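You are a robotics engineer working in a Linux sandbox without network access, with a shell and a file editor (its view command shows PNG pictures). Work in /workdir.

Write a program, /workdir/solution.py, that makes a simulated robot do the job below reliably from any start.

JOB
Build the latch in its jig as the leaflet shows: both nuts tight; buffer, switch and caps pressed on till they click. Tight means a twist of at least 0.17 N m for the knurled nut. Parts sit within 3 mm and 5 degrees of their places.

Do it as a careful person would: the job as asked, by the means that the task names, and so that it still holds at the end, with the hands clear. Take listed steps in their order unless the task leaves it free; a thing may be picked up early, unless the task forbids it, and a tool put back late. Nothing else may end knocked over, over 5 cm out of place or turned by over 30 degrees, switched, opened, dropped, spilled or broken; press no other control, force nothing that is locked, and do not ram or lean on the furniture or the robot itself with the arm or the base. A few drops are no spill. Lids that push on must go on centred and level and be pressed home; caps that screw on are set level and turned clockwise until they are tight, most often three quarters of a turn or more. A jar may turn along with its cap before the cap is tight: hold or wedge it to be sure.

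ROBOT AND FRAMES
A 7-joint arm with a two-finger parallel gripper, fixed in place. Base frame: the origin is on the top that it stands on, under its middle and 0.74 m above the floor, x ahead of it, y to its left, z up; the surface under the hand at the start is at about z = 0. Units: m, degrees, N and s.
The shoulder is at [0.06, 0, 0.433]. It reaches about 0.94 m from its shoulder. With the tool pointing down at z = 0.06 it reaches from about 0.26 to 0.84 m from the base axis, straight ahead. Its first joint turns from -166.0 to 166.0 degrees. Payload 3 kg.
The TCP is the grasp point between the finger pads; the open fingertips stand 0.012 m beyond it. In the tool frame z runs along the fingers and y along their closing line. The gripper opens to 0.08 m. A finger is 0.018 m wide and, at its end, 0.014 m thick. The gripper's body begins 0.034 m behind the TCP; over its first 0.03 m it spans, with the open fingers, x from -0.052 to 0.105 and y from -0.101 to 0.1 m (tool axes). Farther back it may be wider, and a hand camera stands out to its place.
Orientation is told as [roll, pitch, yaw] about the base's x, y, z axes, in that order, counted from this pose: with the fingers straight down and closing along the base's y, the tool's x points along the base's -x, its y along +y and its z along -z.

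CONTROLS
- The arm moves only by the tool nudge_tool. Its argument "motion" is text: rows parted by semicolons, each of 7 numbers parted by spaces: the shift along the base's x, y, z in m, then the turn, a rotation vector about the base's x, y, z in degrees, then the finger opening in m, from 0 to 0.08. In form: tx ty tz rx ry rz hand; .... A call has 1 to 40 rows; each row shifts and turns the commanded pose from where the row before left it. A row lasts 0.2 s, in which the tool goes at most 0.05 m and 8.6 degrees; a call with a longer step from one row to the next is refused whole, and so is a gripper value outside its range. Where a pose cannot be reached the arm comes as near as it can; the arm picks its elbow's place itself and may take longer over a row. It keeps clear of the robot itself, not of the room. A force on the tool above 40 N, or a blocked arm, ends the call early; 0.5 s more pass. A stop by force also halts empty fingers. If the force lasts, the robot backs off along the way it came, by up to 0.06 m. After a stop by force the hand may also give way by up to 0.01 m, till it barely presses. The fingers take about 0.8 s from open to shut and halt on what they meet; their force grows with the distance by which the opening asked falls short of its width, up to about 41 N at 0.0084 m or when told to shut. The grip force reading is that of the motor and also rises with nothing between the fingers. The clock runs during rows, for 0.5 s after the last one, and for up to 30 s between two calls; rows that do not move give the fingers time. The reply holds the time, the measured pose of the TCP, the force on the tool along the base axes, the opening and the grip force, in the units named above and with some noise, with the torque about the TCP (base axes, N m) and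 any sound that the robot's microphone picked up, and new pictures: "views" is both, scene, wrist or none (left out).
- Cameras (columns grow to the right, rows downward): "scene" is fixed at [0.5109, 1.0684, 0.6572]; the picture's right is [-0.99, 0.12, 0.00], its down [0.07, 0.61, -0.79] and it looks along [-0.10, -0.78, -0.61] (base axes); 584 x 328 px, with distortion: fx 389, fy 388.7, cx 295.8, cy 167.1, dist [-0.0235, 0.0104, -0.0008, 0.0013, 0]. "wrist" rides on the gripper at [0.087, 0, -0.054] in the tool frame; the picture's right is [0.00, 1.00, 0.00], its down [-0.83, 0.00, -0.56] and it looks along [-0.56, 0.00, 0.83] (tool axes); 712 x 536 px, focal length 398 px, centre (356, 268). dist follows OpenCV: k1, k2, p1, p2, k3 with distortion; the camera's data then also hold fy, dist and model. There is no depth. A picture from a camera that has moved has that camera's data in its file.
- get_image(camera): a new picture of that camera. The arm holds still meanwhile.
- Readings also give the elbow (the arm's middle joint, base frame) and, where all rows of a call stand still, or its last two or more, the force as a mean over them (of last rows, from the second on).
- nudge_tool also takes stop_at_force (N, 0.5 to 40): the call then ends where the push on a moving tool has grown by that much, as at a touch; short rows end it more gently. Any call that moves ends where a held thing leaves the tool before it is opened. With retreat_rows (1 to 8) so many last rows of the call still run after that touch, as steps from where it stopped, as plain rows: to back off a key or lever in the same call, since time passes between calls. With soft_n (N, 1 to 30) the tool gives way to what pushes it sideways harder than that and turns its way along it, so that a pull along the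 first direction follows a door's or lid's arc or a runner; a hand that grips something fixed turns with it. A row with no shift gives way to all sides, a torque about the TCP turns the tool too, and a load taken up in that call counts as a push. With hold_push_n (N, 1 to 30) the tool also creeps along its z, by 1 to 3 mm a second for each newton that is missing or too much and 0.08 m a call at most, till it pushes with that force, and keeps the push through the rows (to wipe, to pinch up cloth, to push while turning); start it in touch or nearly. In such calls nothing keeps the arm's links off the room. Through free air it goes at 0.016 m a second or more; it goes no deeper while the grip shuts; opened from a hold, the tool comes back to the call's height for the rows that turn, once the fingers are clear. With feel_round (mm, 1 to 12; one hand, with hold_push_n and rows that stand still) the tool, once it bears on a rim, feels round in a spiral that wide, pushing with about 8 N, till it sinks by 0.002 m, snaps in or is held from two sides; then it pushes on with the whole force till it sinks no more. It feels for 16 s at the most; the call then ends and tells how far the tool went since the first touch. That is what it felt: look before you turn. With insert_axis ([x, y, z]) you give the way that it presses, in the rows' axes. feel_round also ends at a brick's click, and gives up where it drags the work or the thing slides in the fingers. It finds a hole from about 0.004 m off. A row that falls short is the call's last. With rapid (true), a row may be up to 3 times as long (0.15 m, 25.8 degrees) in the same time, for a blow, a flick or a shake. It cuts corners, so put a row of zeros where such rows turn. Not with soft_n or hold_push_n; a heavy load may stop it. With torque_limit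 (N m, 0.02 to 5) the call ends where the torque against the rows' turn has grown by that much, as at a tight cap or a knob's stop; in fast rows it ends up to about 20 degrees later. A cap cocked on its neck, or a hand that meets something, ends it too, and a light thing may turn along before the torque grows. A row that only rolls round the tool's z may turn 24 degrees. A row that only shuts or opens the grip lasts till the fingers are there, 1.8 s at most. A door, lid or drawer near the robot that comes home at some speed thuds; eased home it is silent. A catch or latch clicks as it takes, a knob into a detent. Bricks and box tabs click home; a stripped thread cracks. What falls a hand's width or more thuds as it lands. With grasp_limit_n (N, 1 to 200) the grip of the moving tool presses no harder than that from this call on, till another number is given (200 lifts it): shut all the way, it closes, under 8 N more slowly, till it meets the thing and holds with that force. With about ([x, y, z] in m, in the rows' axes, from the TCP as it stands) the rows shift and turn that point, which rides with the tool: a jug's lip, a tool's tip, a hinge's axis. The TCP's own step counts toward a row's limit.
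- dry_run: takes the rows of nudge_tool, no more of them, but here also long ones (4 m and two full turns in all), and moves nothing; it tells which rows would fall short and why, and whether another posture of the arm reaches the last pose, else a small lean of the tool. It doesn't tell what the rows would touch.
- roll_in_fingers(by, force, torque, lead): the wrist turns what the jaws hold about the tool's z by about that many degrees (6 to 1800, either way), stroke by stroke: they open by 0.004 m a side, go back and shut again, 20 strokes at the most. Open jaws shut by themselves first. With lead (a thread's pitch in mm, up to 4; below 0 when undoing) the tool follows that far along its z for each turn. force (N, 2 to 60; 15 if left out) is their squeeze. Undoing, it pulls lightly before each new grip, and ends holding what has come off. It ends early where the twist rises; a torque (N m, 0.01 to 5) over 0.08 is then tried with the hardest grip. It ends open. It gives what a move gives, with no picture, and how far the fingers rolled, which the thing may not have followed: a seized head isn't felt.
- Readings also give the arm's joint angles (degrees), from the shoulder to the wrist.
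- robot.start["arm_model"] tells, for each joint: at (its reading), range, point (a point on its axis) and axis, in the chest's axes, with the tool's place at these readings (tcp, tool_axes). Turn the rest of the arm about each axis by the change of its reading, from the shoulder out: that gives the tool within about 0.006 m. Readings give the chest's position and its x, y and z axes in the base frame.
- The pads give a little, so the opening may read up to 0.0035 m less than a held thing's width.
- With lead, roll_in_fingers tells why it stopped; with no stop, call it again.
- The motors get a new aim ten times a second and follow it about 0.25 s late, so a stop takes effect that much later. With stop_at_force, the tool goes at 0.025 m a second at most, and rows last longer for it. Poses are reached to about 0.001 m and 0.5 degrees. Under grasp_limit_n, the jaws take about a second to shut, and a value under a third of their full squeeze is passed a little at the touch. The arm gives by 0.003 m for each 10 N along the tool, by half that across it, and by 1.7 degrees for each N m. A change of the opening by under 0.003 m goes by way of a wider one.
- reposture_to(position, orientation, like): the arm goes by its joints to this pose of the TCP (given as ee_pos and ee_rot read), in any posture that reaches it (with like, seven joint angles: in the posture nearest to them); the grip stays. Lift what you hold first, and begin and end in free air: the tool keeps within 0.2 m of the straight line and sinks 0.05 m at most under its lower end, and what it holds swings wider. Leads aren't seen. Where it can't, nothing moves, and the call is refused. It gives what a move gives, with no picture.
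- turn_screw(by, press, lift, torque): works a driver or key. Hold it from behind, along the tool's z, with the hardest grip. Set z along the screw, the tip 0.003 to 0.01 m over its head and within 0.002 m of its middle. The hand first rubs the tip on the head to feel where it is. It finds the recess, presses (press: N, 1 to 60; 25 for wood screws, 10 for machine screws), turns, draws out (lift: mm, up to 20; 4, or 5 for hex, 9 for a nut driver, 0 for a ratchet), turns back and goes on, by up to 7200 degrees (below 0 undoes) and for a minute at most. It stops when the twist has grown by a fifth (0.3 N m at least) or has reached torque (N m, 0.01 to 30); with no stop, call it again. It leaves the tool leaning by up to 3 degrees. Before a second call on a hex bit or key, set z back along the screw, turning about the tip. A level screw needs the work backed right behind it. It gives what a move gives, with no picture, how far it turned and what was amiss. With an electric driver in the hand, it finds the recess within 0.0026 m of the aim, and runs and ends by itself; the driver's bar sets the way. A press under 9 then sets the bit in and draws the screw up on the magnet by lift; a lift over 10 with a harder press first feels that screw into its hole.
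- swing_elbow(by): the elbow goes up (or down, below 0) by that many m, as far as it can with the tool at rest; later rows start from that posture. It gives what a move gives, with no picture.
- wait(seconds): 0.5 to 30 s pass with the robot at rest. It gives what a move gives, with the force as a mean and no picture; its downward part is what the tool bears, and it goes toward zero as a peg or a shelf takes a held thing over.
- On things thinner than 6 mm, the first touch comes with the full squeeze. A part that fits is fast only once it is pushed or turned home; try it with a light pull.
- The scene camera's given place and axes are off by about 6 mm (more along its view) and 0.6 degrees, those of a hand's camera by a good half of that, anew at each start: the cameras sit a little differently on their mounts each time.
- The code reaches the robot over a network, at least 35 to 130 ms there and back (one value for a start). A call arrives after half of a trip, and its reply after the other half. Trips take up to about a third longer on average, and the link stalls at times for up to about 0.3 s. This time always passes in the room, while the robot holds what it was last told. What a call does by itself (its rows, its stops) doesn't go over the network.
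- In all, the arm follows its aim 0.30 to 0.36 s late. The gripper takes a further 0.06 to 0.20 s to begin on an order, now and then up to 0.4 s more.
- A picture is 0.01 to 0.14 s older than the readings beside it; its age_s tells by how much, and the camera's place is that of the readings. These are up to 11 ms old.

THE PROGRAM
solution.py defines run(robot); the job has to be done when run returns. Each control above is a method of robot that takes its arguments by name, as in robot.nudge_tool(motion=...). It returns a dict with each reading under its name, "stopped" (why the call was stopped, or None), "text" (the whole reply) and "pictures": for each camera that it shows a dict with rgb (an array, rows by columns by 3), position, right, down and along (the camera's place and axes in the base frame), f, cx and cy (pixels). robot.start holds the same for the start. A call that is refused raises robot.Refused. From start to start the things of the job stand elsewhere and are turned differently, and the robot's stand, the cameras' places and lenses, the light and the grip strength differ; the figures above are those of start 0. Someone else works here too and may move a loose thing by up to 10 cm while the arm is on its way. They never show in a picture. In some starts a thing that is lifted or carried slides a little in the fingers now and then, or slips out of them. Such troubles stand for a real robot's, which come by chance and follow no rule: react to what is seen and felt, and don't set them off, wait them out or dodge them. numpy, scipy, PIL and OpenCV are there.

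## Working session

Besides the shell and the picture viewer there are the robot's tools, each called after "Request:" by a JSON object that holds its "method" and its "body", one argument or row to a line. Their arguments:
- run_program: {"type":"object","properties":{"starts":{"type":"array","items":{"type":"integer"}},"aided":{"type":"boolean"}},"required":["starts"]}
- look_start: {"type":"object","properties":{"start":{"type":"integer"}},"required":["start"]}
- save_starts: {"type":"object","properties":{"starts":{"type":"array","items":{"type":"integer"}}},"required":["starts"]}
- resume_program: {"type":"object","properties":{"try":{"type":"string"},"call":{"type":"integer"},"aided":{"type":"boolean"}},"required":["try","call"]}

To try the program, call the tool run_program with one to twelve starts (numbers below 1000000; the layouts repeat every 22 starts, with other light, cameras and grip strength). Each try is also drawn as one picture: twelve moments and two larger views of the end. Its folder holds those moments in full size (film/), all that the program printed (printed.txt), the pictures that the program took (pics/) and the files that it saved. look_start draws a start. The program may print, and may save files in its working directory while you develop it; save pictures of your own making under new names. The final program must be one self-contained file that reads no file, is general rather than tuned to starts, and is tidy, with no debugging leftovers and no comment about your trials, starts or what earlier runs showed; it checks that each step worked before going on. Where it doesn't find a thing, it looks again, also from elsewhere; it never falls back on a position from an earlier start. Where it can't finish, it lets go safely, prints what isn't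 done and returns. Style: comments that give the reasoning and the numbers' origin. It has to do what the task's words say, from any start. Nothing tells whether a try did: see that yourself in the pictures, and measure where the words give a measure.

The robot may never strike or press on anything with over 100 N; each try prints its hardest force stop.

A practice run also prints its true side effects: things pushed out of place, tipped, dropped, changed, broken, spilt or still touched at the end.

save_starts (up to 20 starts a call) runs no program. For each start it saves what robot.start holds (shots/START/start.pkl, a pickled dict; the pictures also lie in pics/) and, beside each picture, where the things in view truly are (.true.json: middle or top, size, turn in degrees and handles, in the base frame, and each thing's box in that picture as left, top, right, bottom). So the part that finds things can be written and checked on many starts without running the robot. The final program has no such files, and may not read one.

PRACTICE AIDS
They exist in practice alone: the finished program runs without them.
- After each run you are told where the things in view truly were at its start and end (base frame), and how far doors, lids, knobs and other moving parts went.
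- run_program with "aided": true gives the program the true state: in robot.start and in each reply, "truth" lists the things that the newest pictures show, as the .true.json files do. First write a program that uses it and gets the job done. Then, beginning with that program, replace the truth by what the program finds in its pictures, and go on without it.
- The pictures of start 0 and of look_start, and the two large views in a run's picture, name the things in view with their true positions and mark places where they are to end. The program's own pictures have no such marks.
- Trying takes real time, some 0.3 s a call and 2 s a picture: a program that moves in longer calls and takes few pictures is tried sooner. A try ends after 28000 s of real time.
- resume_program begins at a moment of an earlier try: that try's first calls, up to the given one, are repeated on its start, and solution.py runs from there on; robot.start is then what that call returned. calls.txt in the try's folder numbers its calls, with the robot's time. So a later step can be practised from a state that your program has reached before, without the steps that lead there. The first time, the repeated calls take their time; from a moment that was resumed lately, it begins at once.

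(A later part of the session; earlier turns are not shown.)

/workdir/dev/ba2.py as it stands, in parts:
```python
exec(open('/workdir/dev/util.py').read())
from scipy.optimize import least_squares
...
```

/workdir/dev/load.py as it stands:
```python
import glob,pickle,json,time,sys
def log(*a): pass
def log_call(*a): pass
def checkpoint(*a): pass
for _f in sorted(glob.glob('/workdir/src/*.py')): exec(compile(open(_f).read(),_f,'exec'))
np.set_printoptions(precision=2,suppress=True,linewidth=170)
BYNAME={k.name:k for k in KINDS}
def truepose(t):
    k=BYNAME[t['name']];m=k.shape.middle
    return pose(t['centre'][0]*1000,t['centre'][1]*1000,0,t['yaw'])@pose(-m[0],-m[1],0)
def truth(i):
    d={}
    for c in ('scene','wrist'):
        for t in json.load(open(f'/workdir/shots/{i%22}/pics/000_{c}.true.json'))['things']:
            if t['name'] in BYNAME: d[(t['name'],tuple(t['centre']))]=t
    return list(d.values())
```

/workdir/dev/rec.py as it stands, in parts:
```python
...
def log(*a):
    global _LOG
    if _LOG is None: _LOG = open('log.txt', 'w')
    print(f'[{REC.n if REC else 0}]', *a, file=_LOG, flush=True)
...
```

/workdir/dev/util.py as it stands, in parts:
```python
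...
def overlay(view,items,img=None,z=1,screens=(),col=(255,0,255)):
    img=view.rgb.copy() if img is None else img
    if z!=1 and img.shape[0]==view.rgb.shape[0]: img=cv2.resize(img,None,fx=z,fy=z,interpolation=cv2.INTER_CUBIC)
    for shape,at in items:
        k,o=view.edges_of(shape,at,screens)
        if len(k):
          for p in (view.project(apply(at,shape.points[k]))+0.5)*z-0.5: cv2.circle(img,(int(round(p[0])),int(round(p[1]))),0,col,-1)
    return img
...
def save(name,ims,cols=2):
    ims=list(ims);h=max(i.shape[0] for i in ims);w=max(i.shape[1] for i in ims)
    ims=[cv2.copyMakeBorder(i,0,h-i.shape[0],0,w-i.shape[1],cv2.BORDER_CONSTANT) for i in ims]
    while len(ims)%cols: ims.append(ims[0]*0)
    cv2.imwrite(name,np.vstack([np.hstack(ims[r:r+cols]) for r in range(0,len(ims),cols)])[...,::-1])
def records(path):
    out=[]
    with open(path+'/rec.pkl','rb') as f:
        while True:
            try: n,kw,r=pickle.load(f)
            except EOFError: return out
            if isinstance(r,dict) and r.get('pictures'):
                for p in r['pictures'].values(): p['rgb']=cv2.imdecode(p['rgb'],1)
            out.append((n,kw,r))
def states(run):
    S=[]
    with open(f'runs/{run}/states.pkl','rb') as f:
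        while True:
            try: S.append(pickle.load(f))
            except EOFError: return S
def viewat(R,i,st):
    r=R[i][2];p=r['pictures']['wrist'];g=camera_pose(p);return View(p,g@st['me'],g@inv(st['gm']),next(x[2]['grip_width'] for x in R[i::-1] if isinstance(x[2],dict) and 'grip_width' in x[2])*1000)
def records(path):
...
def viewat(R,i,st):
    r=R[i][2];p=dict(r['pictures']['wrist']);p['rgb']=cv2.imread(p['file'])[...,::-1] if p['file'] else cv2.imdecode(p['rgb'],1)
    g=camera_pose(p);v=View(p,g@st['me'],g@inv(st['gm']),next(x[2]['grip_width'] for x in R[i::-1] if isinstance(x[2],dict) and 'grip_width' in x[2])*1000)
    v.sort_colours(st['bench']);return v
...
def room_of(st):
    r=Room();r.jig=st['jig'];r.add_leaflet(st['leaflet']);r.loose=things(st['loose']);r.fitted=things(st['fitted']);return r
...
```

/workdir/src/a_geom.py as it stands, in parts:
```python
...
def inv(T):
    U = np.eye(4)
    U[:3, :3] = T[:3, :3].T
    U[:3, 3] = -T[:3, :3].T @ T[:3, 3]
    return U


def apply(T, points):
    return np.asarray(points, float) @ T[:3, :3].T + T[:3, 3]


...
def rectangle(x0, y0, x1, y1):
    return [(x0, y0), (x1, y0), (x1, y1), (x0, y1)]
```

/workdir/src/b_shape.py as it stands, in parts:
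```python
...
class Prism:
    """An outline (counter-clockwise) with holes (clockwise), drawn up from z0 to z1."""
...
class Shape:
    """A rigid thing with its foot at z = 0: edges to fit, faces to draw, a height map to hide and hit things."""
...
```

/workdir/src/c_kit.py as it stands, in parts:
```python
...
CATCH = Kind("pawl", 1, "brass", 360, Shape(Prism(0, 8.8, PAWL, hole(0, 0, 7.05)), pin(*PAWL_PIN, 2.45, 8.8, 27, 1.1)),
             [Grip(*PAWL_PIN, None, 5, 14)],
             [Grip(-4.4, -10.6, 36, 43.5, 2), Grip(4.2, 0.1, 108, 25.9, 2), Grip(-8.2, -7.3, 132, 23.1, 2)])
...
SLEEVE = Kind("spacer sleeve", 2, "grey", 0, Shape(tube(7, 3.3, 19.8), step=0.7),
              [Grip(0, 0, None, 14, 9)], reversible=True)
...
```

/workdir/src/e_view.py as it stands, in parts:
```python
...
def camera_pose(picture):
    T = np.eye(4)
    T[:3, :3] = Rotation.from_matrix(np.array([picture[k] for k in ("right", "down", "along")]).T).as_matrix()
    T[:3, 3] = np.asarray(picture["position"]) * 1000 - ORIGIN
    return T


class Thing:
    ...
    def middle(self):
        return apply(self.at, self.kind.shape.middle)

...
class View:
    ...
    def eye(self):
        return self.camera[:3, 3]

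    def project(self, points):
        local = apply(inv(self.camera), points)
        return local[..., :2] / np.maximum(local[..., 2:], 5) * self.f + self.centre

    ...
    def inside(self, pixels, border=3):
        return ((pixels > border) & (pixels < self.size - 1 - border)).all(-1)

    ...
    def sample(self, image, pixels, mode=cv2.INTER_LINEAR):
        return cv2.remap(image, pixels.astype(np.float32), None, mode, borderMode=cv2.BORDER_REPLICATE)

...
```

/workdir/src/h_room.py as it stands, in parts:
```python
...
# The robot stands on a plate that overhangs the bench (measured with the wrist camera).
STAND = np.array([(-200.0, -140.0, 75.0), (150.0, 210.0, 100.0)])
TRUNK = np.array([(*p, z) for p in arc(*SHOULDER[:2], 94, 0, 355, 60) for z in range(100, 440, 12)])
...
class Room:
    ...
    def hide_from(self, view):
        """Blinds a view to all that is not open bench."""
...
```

Request:
{"method": "run_program", "body": {
  "starts": [38,43,40,41,24,25,33,35,31,1,7,20],
  "aided": true
}}

```text
start 38: the program ran to its end; ended at 64 s after 30 calls; force stops 0; side effects: latch back is still touched; picture: runs/020_start38/film.png
truly, at the start (base frame, m): back plate middle [0.193, 0.105, 0.019], turned 140.0 degrees; forked claw middle [0.371, -0.367, 0.005], turned 146.0 degrees; pawl middle [0.556, -0.204, 0.014], turned -16.0 degrees; flanged bush middle [0.429, 0.057, 0.01], turned 23.0 degrees; coil spring middle [0.308, 0.041, 0.004], turned -105.0 degrees; spacer sleeve middle [0.463, 0.017, 0.01], turned 46.0 degrees; flanged bush middle [0.496, -0.013, 0.01], turned 140.0 degrees; coil spring middle [0.236, -0.147, 0.004], turned 123.0 degrees; spacer sleeve middle [0.281, -0.091, 0.01], turned 31.0 degrees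; cover plate middle [0.542, -0.454, 0.01], turned 81.0 degrees; release lever middle [0.644, -0.248, 0.011], turned 166.0 degrees; rubber buffer middle [0.32, 0.119, 0.008], turned 74.0 degrees; sensor switch middle [0.535, -0.081, 0.008], turned 76.0 degrees; knurled nut middle [0.6, -0.115, 0.008], turned 138.0 degrees; push cap middle [0.338, -0.218, 0.007], turned -171.0 degrees; knurled nut middle [0.78, -0.407, 0.008], turned 116.0 degrees
truly, at the end (base frame, m): back plate middle [0.192, 0.106, 0.048], turned 140.0 degrees; forked claw middle [0.371, -0.367, 0.005], turned 146.0 degrees; pawl middle [0.556, -0.204, 0.014], turned -16.0 degrees; flanged bush middle [0.429, 0.057, 0.01], turned 23.0 degrees; coil spring middle [0.308, 0.041, 0.004], turned -105.0 degrees; spacer sleeve middle [0.463, 0.017, 0.01], turned 46.0 degrees; flanged bush middle [0.496, -0.013, 0.01], turned 140.0 degrees; coil spring middle [0.236, -0.147, 0.004], turned 123.0 degrees; spacer sleeve middle [0.281, -0.091, 0.01], turned 31.0 degrees; cover plate middle [0.542, -0.454, 0.01], turned 81.0 degrees; release lever middle [0.644, -0.248, 0.011], turned 166.0 degrees; rubber buffer middle [0.32, 0.119, 0.008], turned 74.0 degrees; sensor switch middle [0.535, -0.081, 0.008], turned 76.0 degrees; knurled nut middle [0.6, -0.115, 0.008], turned 138.0 degrees; push cap middle [0.338, -0.218, 0.007], turned -171.0 degrees; knurled nut middle [0.78, -0.407, 0.008], turned 116.0 degrees
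gave up there is no room to put the back plate down

start 43: the simulator could not run this start; take another

start 40: the simulator could not run this start; take another

start 41: the simulator could not run this start; take another

start 24: the program ran to its end; ended at 306 s after 143 calls; force stops 0; side effects: none; picture: runs/020_start24/film.png
truly, at the start (base frame, m): back plate middle [0.793, 0.396, 0.019], turned 132.0 degrees; forked claw middle [0.15, 0.23, 0.005], turned 23.0 degrees; pawl middle [0.179, -0.083, 0.014], turned -67.0 degrees; flanged bush middle [0.486, 0.4, 0.01], turned -152.0 degrees; coil spring middle [0.27, 0.161, 0.004], turned -96.0 degrees; spacer sleeve middle [0.394, 0.118, 0.01], turned 129.0 degrees; flanged bush middle [0.703, 0.336, 0.01], turned -148.0 degrees; coil spring middle [0.344, 0.126, 0.004], turned -130.0 degrees; spacer sleeve middle [0.46, 0.338, 0.01], turned 97.0 degrees; cover plate middle [0.406, 0.007, 0.01], turned 61.0 degrees; release lever middle [0.379, -0.152, 0.011], turned 14.0 degrees; rubber buffer middle [0.341, 0.321, 0.008], turned -168.0 degrees; sensor switch middle [0.533, 0.492, 0.008], turned -115.0 degrees; knurled nut middle [0.368, 0.268, 0.008], turned -3.0 degrees; push cap middle [0.643, 0.238, 0.007], turned 138.0 degrees; knurled nut middle [0.284, 0.276, 0.008], turned -80.0 degrees
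truly, at the end (base frame, m): back plate middle [0.481, 0.226, 0.039], turned -135.0 degrees; forked claw middle [0.107, 0.213, 0.005], turned 46.0 degrees; pawl middle [0.179, -0.083, 0.014], turned -67.0 degrees; flanged bush middle [0.502, 0.245, 0.033], turned -77.0 degrees; coil spring middle [0.27, 0.161, 0.004], turned -96.0 degrees; spacer sleeve middle [0.394, 0.118, 0.01], turned 129.0 degrees; flanged bush middle [0.464, 0.201, 0.033], turned 147.0 degrees; coil spring middle [0.344, 0.126, 0.004], turned -130.0 degrees; spacer sleeve middle [0.46, 0.338, 0.01], turned 97.0 degrees; cover plate middle [0.406, 0.007, 0.01], turned 61.0 degrees; release lever middle [0.379, -0.152, 0.011], turned 14.0 degrees; rubber buffer middle [0.496, 0.217, 0.031], turned -8.0 degrees; sensor switch middle [0.509, 0.278, 0.031], turned -135.0 degrees; knurled nut middle [0.368, 0.268, 0.008], turned -3.0 degrees; push cap middle [0.643, 0.238, 0.007], turned 138.0 degrees; knurled nut middle [0.284, 0.276, 0.008], turned -80.0 degrees
gave up the forked claw cannot be reached

start 25: the simulator could not run this start; take another

start 33: the simulator could not run this start; take another

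start 35: the simulator could not run this start; take another

start 31: the simulator could not run this start; take another

start 1: the simulator could not run this start; take another

start 7: the simulator could not run this start; take another

start 20: the simulator could not run this start; take another
```

```bash
cd /workdir; ls -d runs/020*; for d in runs/020*; do echo $d $(ls $d | wc -l) $(tail -1 $d/log.txt 2>/dev/null | cut -c1-100); done; dmesg 2>/dev/null | tail -5; free -m; cat runs/020_start38/log.txt | cut -c1-200 | tail -32; tail -22 runs/020_start24/log.txt | cut -c1-200
```

```text
runs/020_start1
runs/020_start20
runs/020_start24
runs/020_start25
runs/020_start31
runs/020_start33
runs/020_start35
runs/020_start38
runs/020_start40
runs/020_start41
runs/020_start43
runs/020_start7
runs/020_start1 110 [274] shut 24.3 24 26.2 [0.5, -1.0, -0.5] middle [-0.74 -0.02 13.47] moved [-0.21 0.21 -0. ] [-0.
runs/020_start20 107 [260] shut 12.7 14 43.8 [-0.9, -0.3, -0.6] middle [ 2.27 -0.16 11.93] moved [ 0.22 -0.23 -0. ] [ 0.
runs/020_start24 68 [143] GAVE UP the forked claw cannot be reached
runs/020_start25 157 [329] seen pawl [0. 0. 0.] [0. 0. 0.] 0.0
runs/020_start31 102 [250] grip 2.9 [0. 0. 0.] moved [ 0.01 0. -0.04] [-0.03 -0.14 -0.02] 0.74
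runs/020_start33 109 [271] seen spacer sleeve [-0.47 -0.69 -0. ] [ 0. -0. 0.] 0.98
runs/020_start35 132 [320] elbow before [-66.0, -35.2, 148.6, 146.4, 26.3, 46.0, -24.4] [143.1 260.6 75.4]
runs/020_start38 25 [30] GAVE UP there is no room to put the back plate down
runs/020_start40 117 [290] seen push cap [-0.29 0.04 0. ] [0. 0. 0.] 0.74
runs/020_start41 133 [341] DONE
runs/020_start43 134 [328] seen push cap [-0.09 -0.15 0. ] [ 0. -0. -0.] 0.92
runs/020_start7 114 [274] checkpoint before
               total        used        free      shared  buff/cache   available
Mem:            3984         298        3730          13         158        3685
Swap:              0           0           0
[23] jig [409.85 -84.92   0.  ] -44.991042352974105 [ 0.8  -1.61  6.53] [-0.12 -0.   -0.14]
[23] [('flanged bush', [429.0, 58.0], 0.92), ('coil spring', [235.0, -147.0], 0.9), ('spacer sleeve', [463.0, 17.0], 0.95), ('push cap', [214.0, -41.0], 0.94), ('spacer sleeve', [280.0, -91.0], 0.92),
[23] checkpoint survey
[25] approach back plate False False [174.57  29.24  30.     0.53  -0.35  38.  ] 6 14.0 [31.8, 24.5, -1.7, 157.7, 1.1, 35.7, -1.0]
[25]   seen back plate [-0.08  0.39  0.  ] [ 0.   -0.    0.07] 0.9
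[27] approach back plate True False [174.72  29.37  30.     0.46  -0.31  38.  ] 6 14.0 [31.6, 28.9, -1.4, 158.7, 1.3, 30.4, -1.1]
[27]   seen back plate [ 0.02 -0.04  0.  ] [-0.   -0.   -0.05] 0.88
[29] shut 5.8 6 26.0 [0.6, -0.4, 1.2] middle [-1.24 27.18 13.84] moved [-0.9   0.88  0.  ] [0.   0.   0.22] 0.6
[30] TROUBLE there is no room to put the back plate down [212.3  86.5  59.2] 5.8
[30] checkpoint trouble
[30] TROUBLE there is no room to put the back plate down [212.3  86.5  59.2] 5.8
[30] checkpoint trouble
[30] TROUBLE there is no room to put the back plate down [212.3  86.5  59.2] 5.8
[30] checkpoint trouble
[30] TROUBLE there is no room to put the back plate down [212.3  86.5  59.2] 5.8
[30] checkpoint trouble
[30] TROUBLE there is no room to put the back plate down [212.3  86.5  59.2] 5.8
[30] checkpoint trouble
[30] TROUBLE there is no room to put the back plate down [212.3  86.5  59.2] 5.8
[30] checkpoint trouble
[30] GAVE UP there is no room to put the back plate down
[119] seat err [ 0.72 -0.59  0.1 ] [-0.02  0.11 -0.16] [-0.4, 0.4, 0.6] height 0.1
[119] checkpoint seat flanged bush
[122] placed flanged bush [0.24 0.77] 69.66 support 0.87 151 colour [0.97 1.  ] hand said [-0.06  0.9 ] 268.2
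[122] checkpoint flanged bush
[125] approach forked claw False False [255.02  64.91  16.81 -47.43  33.88  31.12] 33.4 41.4 [34.3, 35.2, 11.5, 142.1, 19.0, 46.4, 10.2]
[125]   seen forked claw [ 0.09 -0.18 -0.  ] [-0.   -0.   -0.11] 0.86
[127] approach forked claw True False [254.86  64.87  16.81 -47.5   33.92  31.08] 33.4 41.4 [36.0, 40.0, 11.9, 143.9, 22.1, 39.8, 8.1]
[127]   seen forked claw [-0.16  0.26  0.  ] [-0.    0.   -0.23] 0.87
[130] MISSED forked claw [ 0.32  1.17 -0.21] 41.099999999999994
[138] TROUBLE the forked claw cannot be reached [193.4 271.9 144.9] 80.0
[138] checkpoint trouble
[139] TROUBLE the forked claw cannot be reached [193.4 271.9 144.9] 80.0
[139] checkpoint trouble
[140] TROUBLE the forked claw cannot be reached [193.4 271.9 144.9] 80.0
[140] checkpoint trouble
[141] TROUBLE the forked claw cannot be reached [193.3 271.9 144.9] 80.0
[141] checkpoint trouble
[142] TROUBLE the forked claw cannot be reached [193.4 271.9 144.9] 80.0
[142] checkpoint trouble
[143] TROUBLE the forked claw cannot be reached [193.4 271.9 144.9] 80.0
[143] checkpoint trouble
[143] GAVE UP the forked claw cannot be reached
```

```bash
cd /workdir; for s in 1 7 20 25 31 33 35 40 41 43; do echo "== $s: $(grep -c placed runs/020_start$s/log.txt) placed, $(grep -c DROP runs/020_start$s/log.txt) drops, felt $(grep -c felt runs/020_start$s/log.txt), elbow $(grep -c 'elbow after' runs/020_start$s/log.txt)"; grep -E "TROUBLE|MISSED|GAVE|refused|BUILT" runs/020_start$s/log.txt | cut -c1-170 | head -8; done; grep -h elbow runs/020_start{1,7,20,35}/log.txt | head -24 | cut -c1-150; tail -32 runs/020_start25/log.txt | cut -c1-190
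```

```text
== 1: 12 placed, 0 drops, felt 3, elbow 2
[111] TROUBLE a part slipped out of the fingers [277.9 452.   90.8] 0.0
[262] BUILT 12
== 7: 11 placed, 0 drops, felt 4, elbow 1
[48] TROUBLE a part slipped out of the fingers [726.8 431.3  56.6] 0.0
[94] TROUBLE the rubber buffer cannot be brought to its place [450.5 234.4  46.2] 12.8
[268] BUILT 11
== 20: 10 placed, 0 drops, felt 4, elbow 1
== 25: 6 placed, 0 drops, felt 3, elbow 31
[130] TROUBLE a part slipped out of the fingers [170.1 324.9  90.4] 0.3
[251] TROUBLE the pawl could not be picked up [ 28.4 243.6  49.7] 12.5
== 31: 11 placed, 0 drops, felt 6, elbow 1
== 33: 9 placed, 3 drops, felt 5, elbow 1
[199] BUILT 9
== 35: 10 placed, 0 drops, felt 3, elbow 23
[309] TROUBLE the spacer sleeve could not be picked up [139.5 233.5  43.5] 22.4
== 40: 4 placed, 8 drops, felt 2, elbow 6
[96] BUILT 4
[214] TROUBLE a part slipped out of the fingers
[217] TROUBLE the spacer sleeve cannot be reached
== 41: 5 placed, 11 drops, felt 0, elbow 7
[50] TROUBLE a part slipped out of the fingers [624.4 308.9  67.1] 0.1
[115] BUILT 5
[153] TROUBLE a part slipped out of the fingers
== 43: 3 placed, 11 drops, felt 3, elbow 4
[107] BUILT 3
[142] TROUBLE a part slipped out of the fingers
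[20] elbow before [5.6, 28.3, 40.3, 146.6, -59.5, 20.9, -131.2] [283.2 345.8 130.2]
[21] elbow after [23.9, 22.6, 24.7, 148.9, -42.3, 13.7, -142.9] [283.  346.1 130.1]
[41] elbow before [53.3, 43.6, 35.2, 128.9, -62.3, 26.5, -129.8] [  3.3 489.3  82.6]
[42] elbow after [75.4, 36.0, 15.5, 132.3, -35.9, 15.4, -146.8] [  3.2 488.9  83.1]
[36] elbow before [12.5, 8.0, 36.9, 151.4, 41.2, 31.6, 47.1] [289.9 329.5 200.3]
[37] elbow after [12.5, 8.0, 36.9, 151.4, 41.2, 31.6, 47.1] [289.9 329.4 200.4]
[23] elbow before [10.9, 25.6, 35.7, 147.6, -54.0, 18.4, -134.8] [283.8 345.2 132.4]
[24] elbow after [46.0, 19.3, 7.7, 151.5, -14.7, 9.7, -163.4] [284.1 345.  132. ]
[9] elbow before [94.2, 34.7, -42.5, 157.9, -6.5, -6.2, -87.1] [357.8 233.7 104.1]
[10] elbow after [68.2, 26.7, -30.4, 148.1, -82.3, 7.7, -27.7] [358.5 234.1 103.5]
[226] elbow before [5.0, 4.7, 49.4, 167.2, 34.3, 35.2, 16.5] [167.2 223.7 158.1]
[227] elbow after [5.0, 4.7, 49.4, 167.2, 34.3, 35.2, 16.5] [167.2 223.7 158.1]
[229] elbow before [36.3, 2.8, 48.9, 167.7, -45.9, 38.4, -11.9] [113.5 238.2 161. ]
[230] elbow after [36.2, 2.8, 48.9, 167.7, -45.9, 38.4, -11.9] [113.6 238.1 160.9]
[232] elbow before [33.7, -5.9, 44.3, 164.0, -16.6, 41.6, -23.3] [154.8 263.8 199.8]
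[233] elbow after [33.7, -5.8, 44.3, 164.1, -16.7, 41.6, -23.3] [154.7 263.8 199.8]
[239] elbow before [1.3, 4.5, 52.8, 167.5, 34.2, 35.2, 16.1] [167.2 222.3 158.8]
[240] elbow after [1.3, 4.5, 52.8, 167.5, 34.1, 35.2, 16.1] [167.1 222.3 158.7]
[242] elbow before [35.5, 4.6, 49.1, 166.8, -47.7, 39.4, -10.5] [113.1 239.9 157.9]
[243] elbow after [35.5, 4.6, 49.1, 166.8, -47.6, 39.4, -10.5] [113.2 239.9 157.9]
[245] elbow before [32.7, -6.3, 45.2, 164.4, -16.1, 41.3, -24.0] [155.6 262.  200. ]
[246] elbow after [32.7, -6.3, 45.2, 164.4, -16.1, 41.3, -24.1] [155.7 262.  200. ]
[252] elbow before [-2.3, 5.2, 56.2, 167.4, 33.1, 34.6, 17.2] [167.6 223.6 158.4]
[253] elbow after [-2.3, 5.2, 56.2, 167.4, 33.1, 34.6, 17.2] [167.6 223.5 158.3]
[285] elbow before [32.7, 11.6, 55.8, 166.9, -43.4, 15.5, -149.7] [  2.7 292.5 153.1]
[286] elbow after [45.8, 8.1, 46.1, 168.2, -30.9, 12.8, -158.4] [  2.9 292.5 153.1]
[288] approach pawl False False [233.9   97.95  28.89  -8.05   4.2   29.7 ] 5 13.0 [87.7, 23.6, 6.7, 155.2, -1.1, 31.5, 6.0]
[288]   seen pawl [ 0.18 -0.32 -0.  ] [0.   0.   0.68] 0.82
[290] approach pawl True False [233.71  97.9   28.89  -7.33   3.83  29.75] 5 13.0 [89.8, 30.3, 4.7, 155.6, -1.5, 24.2, 5.8]
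[290]   seen pawl [0. 0. 0.] [0. 0. 0.] 0.0
[295] elbow before [53.7, 9.2, 55.6, 161.6, -35.7, 45.2, -2.9] [-10.6 249.7 162.1]
[296] elbow after [53.7, 9.2, 55.6, 161.6, -35.7, 45.2, -2.9] [-10.6 249.7 162.1]
[298] elbow before [31.8, 12.7, 56.0, 166.4, -46.2, 15.9, -148.0] [  2.5 293.6 152.1]
[299] elbow after [46.3, 8.6, 45.2, 168.0, -32.0, 12.6, -157.9] [  2.4 293.7 152.1]
[301] approach pawl False False [233.73  98.    28.89  -8.03   4.19  29.71] 5 13.0 [88.1, 23.4, 6.5, 155.5, -0.7, 31.2, 5.7]
[301]   seen pawl [ 0.56 -0.11 -0.  ] [ 0.   -0.    0.44] 0.8
[303] approach pawl True False [233.65  97.86  28.89  -7.45   3.89  29.75] 5 13.0 [88.8, 30.1, 5.2, 155.7, -2.5, 24.4, 6.2]
[303]   seen pawl [0. 0. 0.] [0. 0. 0.] 0.0
[308] elbow before [56.8, 8.2, 52.9, 161.7, -34.1, 44.6, -3.8] [-11.5 250.8 162.8]
[309] elbow after [56.8, 8.2, 52.9, 161.7, -34.1, 44.6, -3.8] [-11.4 250.8 162.8]
[311] elbow before [-2.7, 65.3, 76.3, 161.8, -90.2, 64.8, -125.5] [  2.1 291.8 152.4]
[312] elbow after [-1.9, 62.3, 76.2, 161.8, -89.0, 62.1, -125.5] [  2.1 291.7 152.4]
[314] approach pawl False False [234.13  97.96  28.89  -7.86   4.1   29.72] 5 13.0 [17.7, 55.6, 57.5, 149.3, -64.8, 60.5, 49.5]
[314]   seen pawl [ 0.62 -0.52 -0.  ] [0.   0.   0.34] 0.83
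[314] elbow before [17.7, 55.6, 57.5, 149.3, -64.8, 60.5, 49.5] [ 27.6 265.2  85.3]
[315] elbow after [77.3, 24.4, 14.4, 154.9, -9.3, 32.1, 11.5] [ 27.3 265.2  85.2]
[317] approach pawl True False [233.61  97.82  28.89  -7.38   3.85  29.75] 5 13.0 [79.9, 31.2, 10.8, 155.3, -13.5, 24.9, 14.1]
[317]   seen pawl [0. 0. 0.] [0. 0. 0.] 0.0
[321] elbow before [54.5, 7.9, 55.2, 162.1, -34.4, 44.7, -3.7] [-10.2 249.2 163.8]
[322] elbow after [54.5, 7.9, 55.1, 162.1, -34.4, 44.7, -3.7] [-10.2 249.2 163.8]
[324] elbow before [31.6, 13.0, 56.0, 166.3, -46.6, 16.2, -147.7] [  2.7 293.3 151.6]
[325] elbow after [41.9, 9.7, 48.4, 167.5, -36.2, 13.5, -154.9] [  2.6 293.3 151.6]
[327] approach pawl False False [233.99  97.96  28.89  -7.96   4.16  29.71] 5 13.0 [84.5, 24.1, 8.8, 155.0, -3.5, 31.2, 7.0]
[327]   seen pawl [ 0.19 -0.25 -0.  ] [0.  0.  0.9] 0.81
[329] approach pawl True False [233.93  97.91  28.89  -7.01   3.66  29.78] 5 13.0 [86.5, 30.5, 6.8, 155.7, -6.1, 24.3, 8.8]
[329]   seen pawl [0. 0. 0.] [0. 0. 0.] 0.0
```

```bash
cd /workdir; cat > /tmp/t2.py <<'E'
exec(open('/workdir/dev/util.py').read())
ims=[]
for run,n,kind in (('020_start25',290,CATCH),('020_start35',None,SLEEVE)):
    R=records(run);st=[s for m,t,s in states(run) if t=='survey'][0]
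    if n is None: n=[int(l[1:l.index(']')]) for l in open(f'runs/{run}/log.txt') if 'seen spacer' in l and l.strip().endswith(' 0.0')][0]
    v=viewat(R,n,st);room=room_of(st);room.hide_from(v)
    th=min([t for t in room.loose if t.kind is kind],key=lambda t:t.middle[0])
    im=overlay(v,[(kind.shape,th.at)]);im[v.blind>0]=im[v.blind>0]*0.6+(80,0,0);ims.append(im);print(n,v.eye,th.middle)
save('pics/p1.png',ims)
E
python3 /tmp/t2.py
```

```text
290 [ 25.24 193.23 139.68] [ 14.13 233.58  13.5 ]
199 [132.3  197.49 138.72] [136.27 219.89   9.85]
```

View /workdir/pics/p1.png

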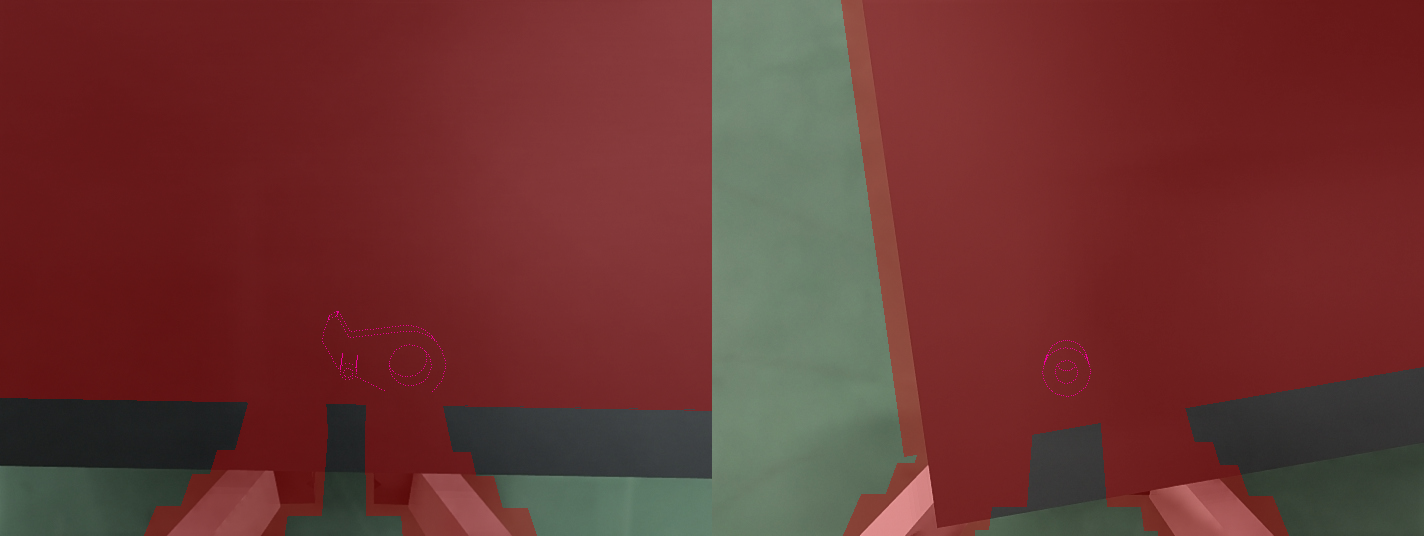

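```bash
cd /workdir; cat > /tmp/t3.py <<'E'
exec(open('/workdir/dev/util.py').read())
from scipy.optimize import minimize
def edgepts(p):
    x1,y1,y0,z0,z1=p;t=np.linspace(0,1,80)[:,None]
    C=lambda x,y,z:np.array([x,y,z],float)
    E=[(C(-100,y1,z),C(x1-8,y1,z)) for z in (z0,z1)]+[(C(x1,y1-8,z),C(x1,y0+8,z)) for z in (z0,z1)]+[(C(-100,y0,z),C(x1-8,y0,z)) for z in (z0,z1)]
    return [a+(b-a)*t for a,b in E]
for run in ('020_start25','020_start35','020_start24','020_start38','020_start1','020_start7','020_start20','020_start43','020_start33'):
    R=records(run);st=[s for m,t,s in states(run) if t=='survey'][0]
    V=[]
    for i,(n,kw,r) in enumerate(R):
        if isinstance(r,dict) and (r.get('pictures') or {}).get('wrist') and i>0:
            e=camera_pose(r['pictures']['wrist'])[:3,3]
            if np.linalg.norm(e[:2]-(100,60))<330 and len(V)<30: V.append(viewat(R,i,st))
    # for each edge, score over (offset, z) of dark/bench boundary
    out=[]
    for name,axis,sgn,c0,lo,hi in (('y1',1,1,210,-60,140),('x1',0,1,150,-130,200),('y0',1,-1,-140,-60,140)):
        offs=c0+np.arange(-14,14.1,0.5);zs=np.arange(60,120,1.0);S=np.zeros((2,len(offs),len(zs)));N=S*0
        t=np.linspace(lo,hi,40)
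        P=np.zeros((len(offs),len(zs),40,3));P[...,axis]=offs[:,None,None];P[...,2]=zs[None,:,None];P[...,1-axis]=t
        for v in V:
            g=np.sqrt(sum((cv2.Sobel(v.smooth,-1,*o,scale=.125)**2).sum(2) for o in ((1,0),(0,1))));g=g/(g+8)
            px=v.project(P).reshape(-1,40,2);ok=v.inside(px)&(apply(inv(v.camera),P)[...,2].reshape(-1,40)>15)
            s=(v.sample(g,px)*ok).sum(1).reshape(len(offs),-1);n=ok.sum(1).reshape(len(offs),-1)
            S[0]+=s;N[0]+=n
            if sgn*(v.eye[axis]-c0)>20: S[1]+=s;N[1]+=n
        a=S[0]/(N[0]+30)*(zs>88);b=S[1]/(N[1]+30)*(zs<=88)
        i,j=np.unravel_index(a.argmax(),a.shape);k,l=np.unravel_index(b.argmax(),b.shape)
        out.append(f'{name} top {offs[i]},{zs[j]} ({a.max():.2f}) bot {offs[k]},{zs[l]} ({b.max():.2f})')
    print(run[4:],len(V),' | '.join(out))
E
python3 /tmp/t3.py
```

```text
start25 30 y1 top 216.0,102.0 (0.44) bot 216.0,69.0 (0.34) | x1 top 147.0,102.0 (0.26) bot 138.0,74.0 (0.07) | y0 top -154.0,60.0 (0.00) bot -154.0,60.0 (0.00)
start35 30 y1 top 196.0,60.0 (0.00) bot 218.0,60.0 (0.03) | x1 top 163.0,91.0 (0.30) bot 143.0,63.0 (0.34) | y0 top -154.0,60.0 (0.00) bot -154.0,60.0 (0.00)
start24 11 y1 top 219.0,104.0 (0.45) bot 196.0,86.0 (0.44) | x1 top 147.5,102.0 (0.39) bot 147.0,68.0 (0.28) | y0 top -154.0,60.0 (0.00) bot -154.0,60.0 (0.00)
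start38 6 y1 top 219.0,89.0 (0.20) bot 196.0,60.0 (0.00) | x1 top 154.5,119.0 (0.30) bot 146.5,68.0 (0.35) | y0 top -134.0,89.0 (0.02) bot -128.5,60.0 (0.07)
start1 21 y1 top 196.0,60.0 (0.00) bot 196.0,60.0 (0.00) | x1 top 163.5,90.0 (0.12) bot 141.5,60.0 (0.13) | y0 top -154.0,60.0 (0.00) bot -154.0,60.0 (0.00)
start7 30 y1 top 218.0,90.0 (0.04) bot 221.5,60.0 (0.07) | x1 top 146.5,102.0 (0.32) bot 136.5,75.0 (0.27) | y0 top -128.0,97.0 (0.10) bot -130.0,68.0 (0.17)
start20 26 y1 top 216.0,102.0 (0.25) bot 208.0,88.0 (0.24) | x1 top 146.5,102.0 (0.16) bot 147.0,69.0 (0.22) | y0 top -154.0,60.0 (0.00) bot -154.0,60.0 (0.00)
start43 21 y1 top 196.0,60.0 (0.00) bot 196.0,60.0 (0.00) | x1 top 146.5,102.0 (0.36) bot 147.0,69.0 (0.29) | y0 top -134.0,91.0 (0.02) bot -128.0,60.0 (0.07)
start33 24 y1 top 205.5,91.0 (0.02) bot 205.5,62.0 (0.03) | x1 top 147.0,104.0 (0.21) bot 161.0,61.0 (0.03) | y0 top -154.0,60.0 (0.00) bot -154.0,60.0 (0.00)
```

```bash
cd /workdir; sed -i 's/STAND = np.array(\[(-200.0, -140.0, 75.0), (150.0, 210.0, 100.0)\])/STAND = np.array([(-200.0, -134.0, 69.0), (147.0, 216.0, 102.0)])/' src/h_room.py; cat > /tmp/t4.py <<'E'
exec(open('/workdir/dev/util.py').read())
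box=Shape(Prism(69,102,rectangle(-200,-134,147,216)),step=4);C=[]
for run in ('020_start25','020_start24','020_start38','020_start7','020_start20','020_start43','020_start33','020_start40','020_start41','020_start31','020_start35'):
    R=records(run);st=[s for m,t,s in states(run) if t=='survey'][0];best=None
    for i,(n,kw,r) in enumerate(R):
        if isinstance(r,dict) and (r.get('pictures') or {}).get('wrist') and i>0:
            c=camera_pose(r['pictures']['wrist']);l=apply(inv(c),(147,-134,100))
            if l[2]>30 and abs(l[0]/l[2])<0.75 and abs(l[1]/l[2])<0.55 and (best is None or l[2]<best[0]): best=(l[2],run,i,R,st)
    if best: C.append(best)
C.sort(key=lambda c:c[0]);ims=[]
for d,run,i,R,st in C[:2]:
    v=viewat(R,i,st);ims.append(overlay(v,[(box,np.eye(4))]));print(run,i,d,v.eye)
for run,i in (('020_start24',125),('020_start25',288)):
    R=records(run);st=[s for m,t,s in states(run) if t=='survey'][0];v=viewat(R,i,st);ims.append(overlay(v,[(box,np.eye(4))]))
save('pics/p2.png',ims)
E
python3 /tmp/t4.py
```

```text
020_start7 210 64.09430294682275 [ 165.75 -158.21  170.32]
```

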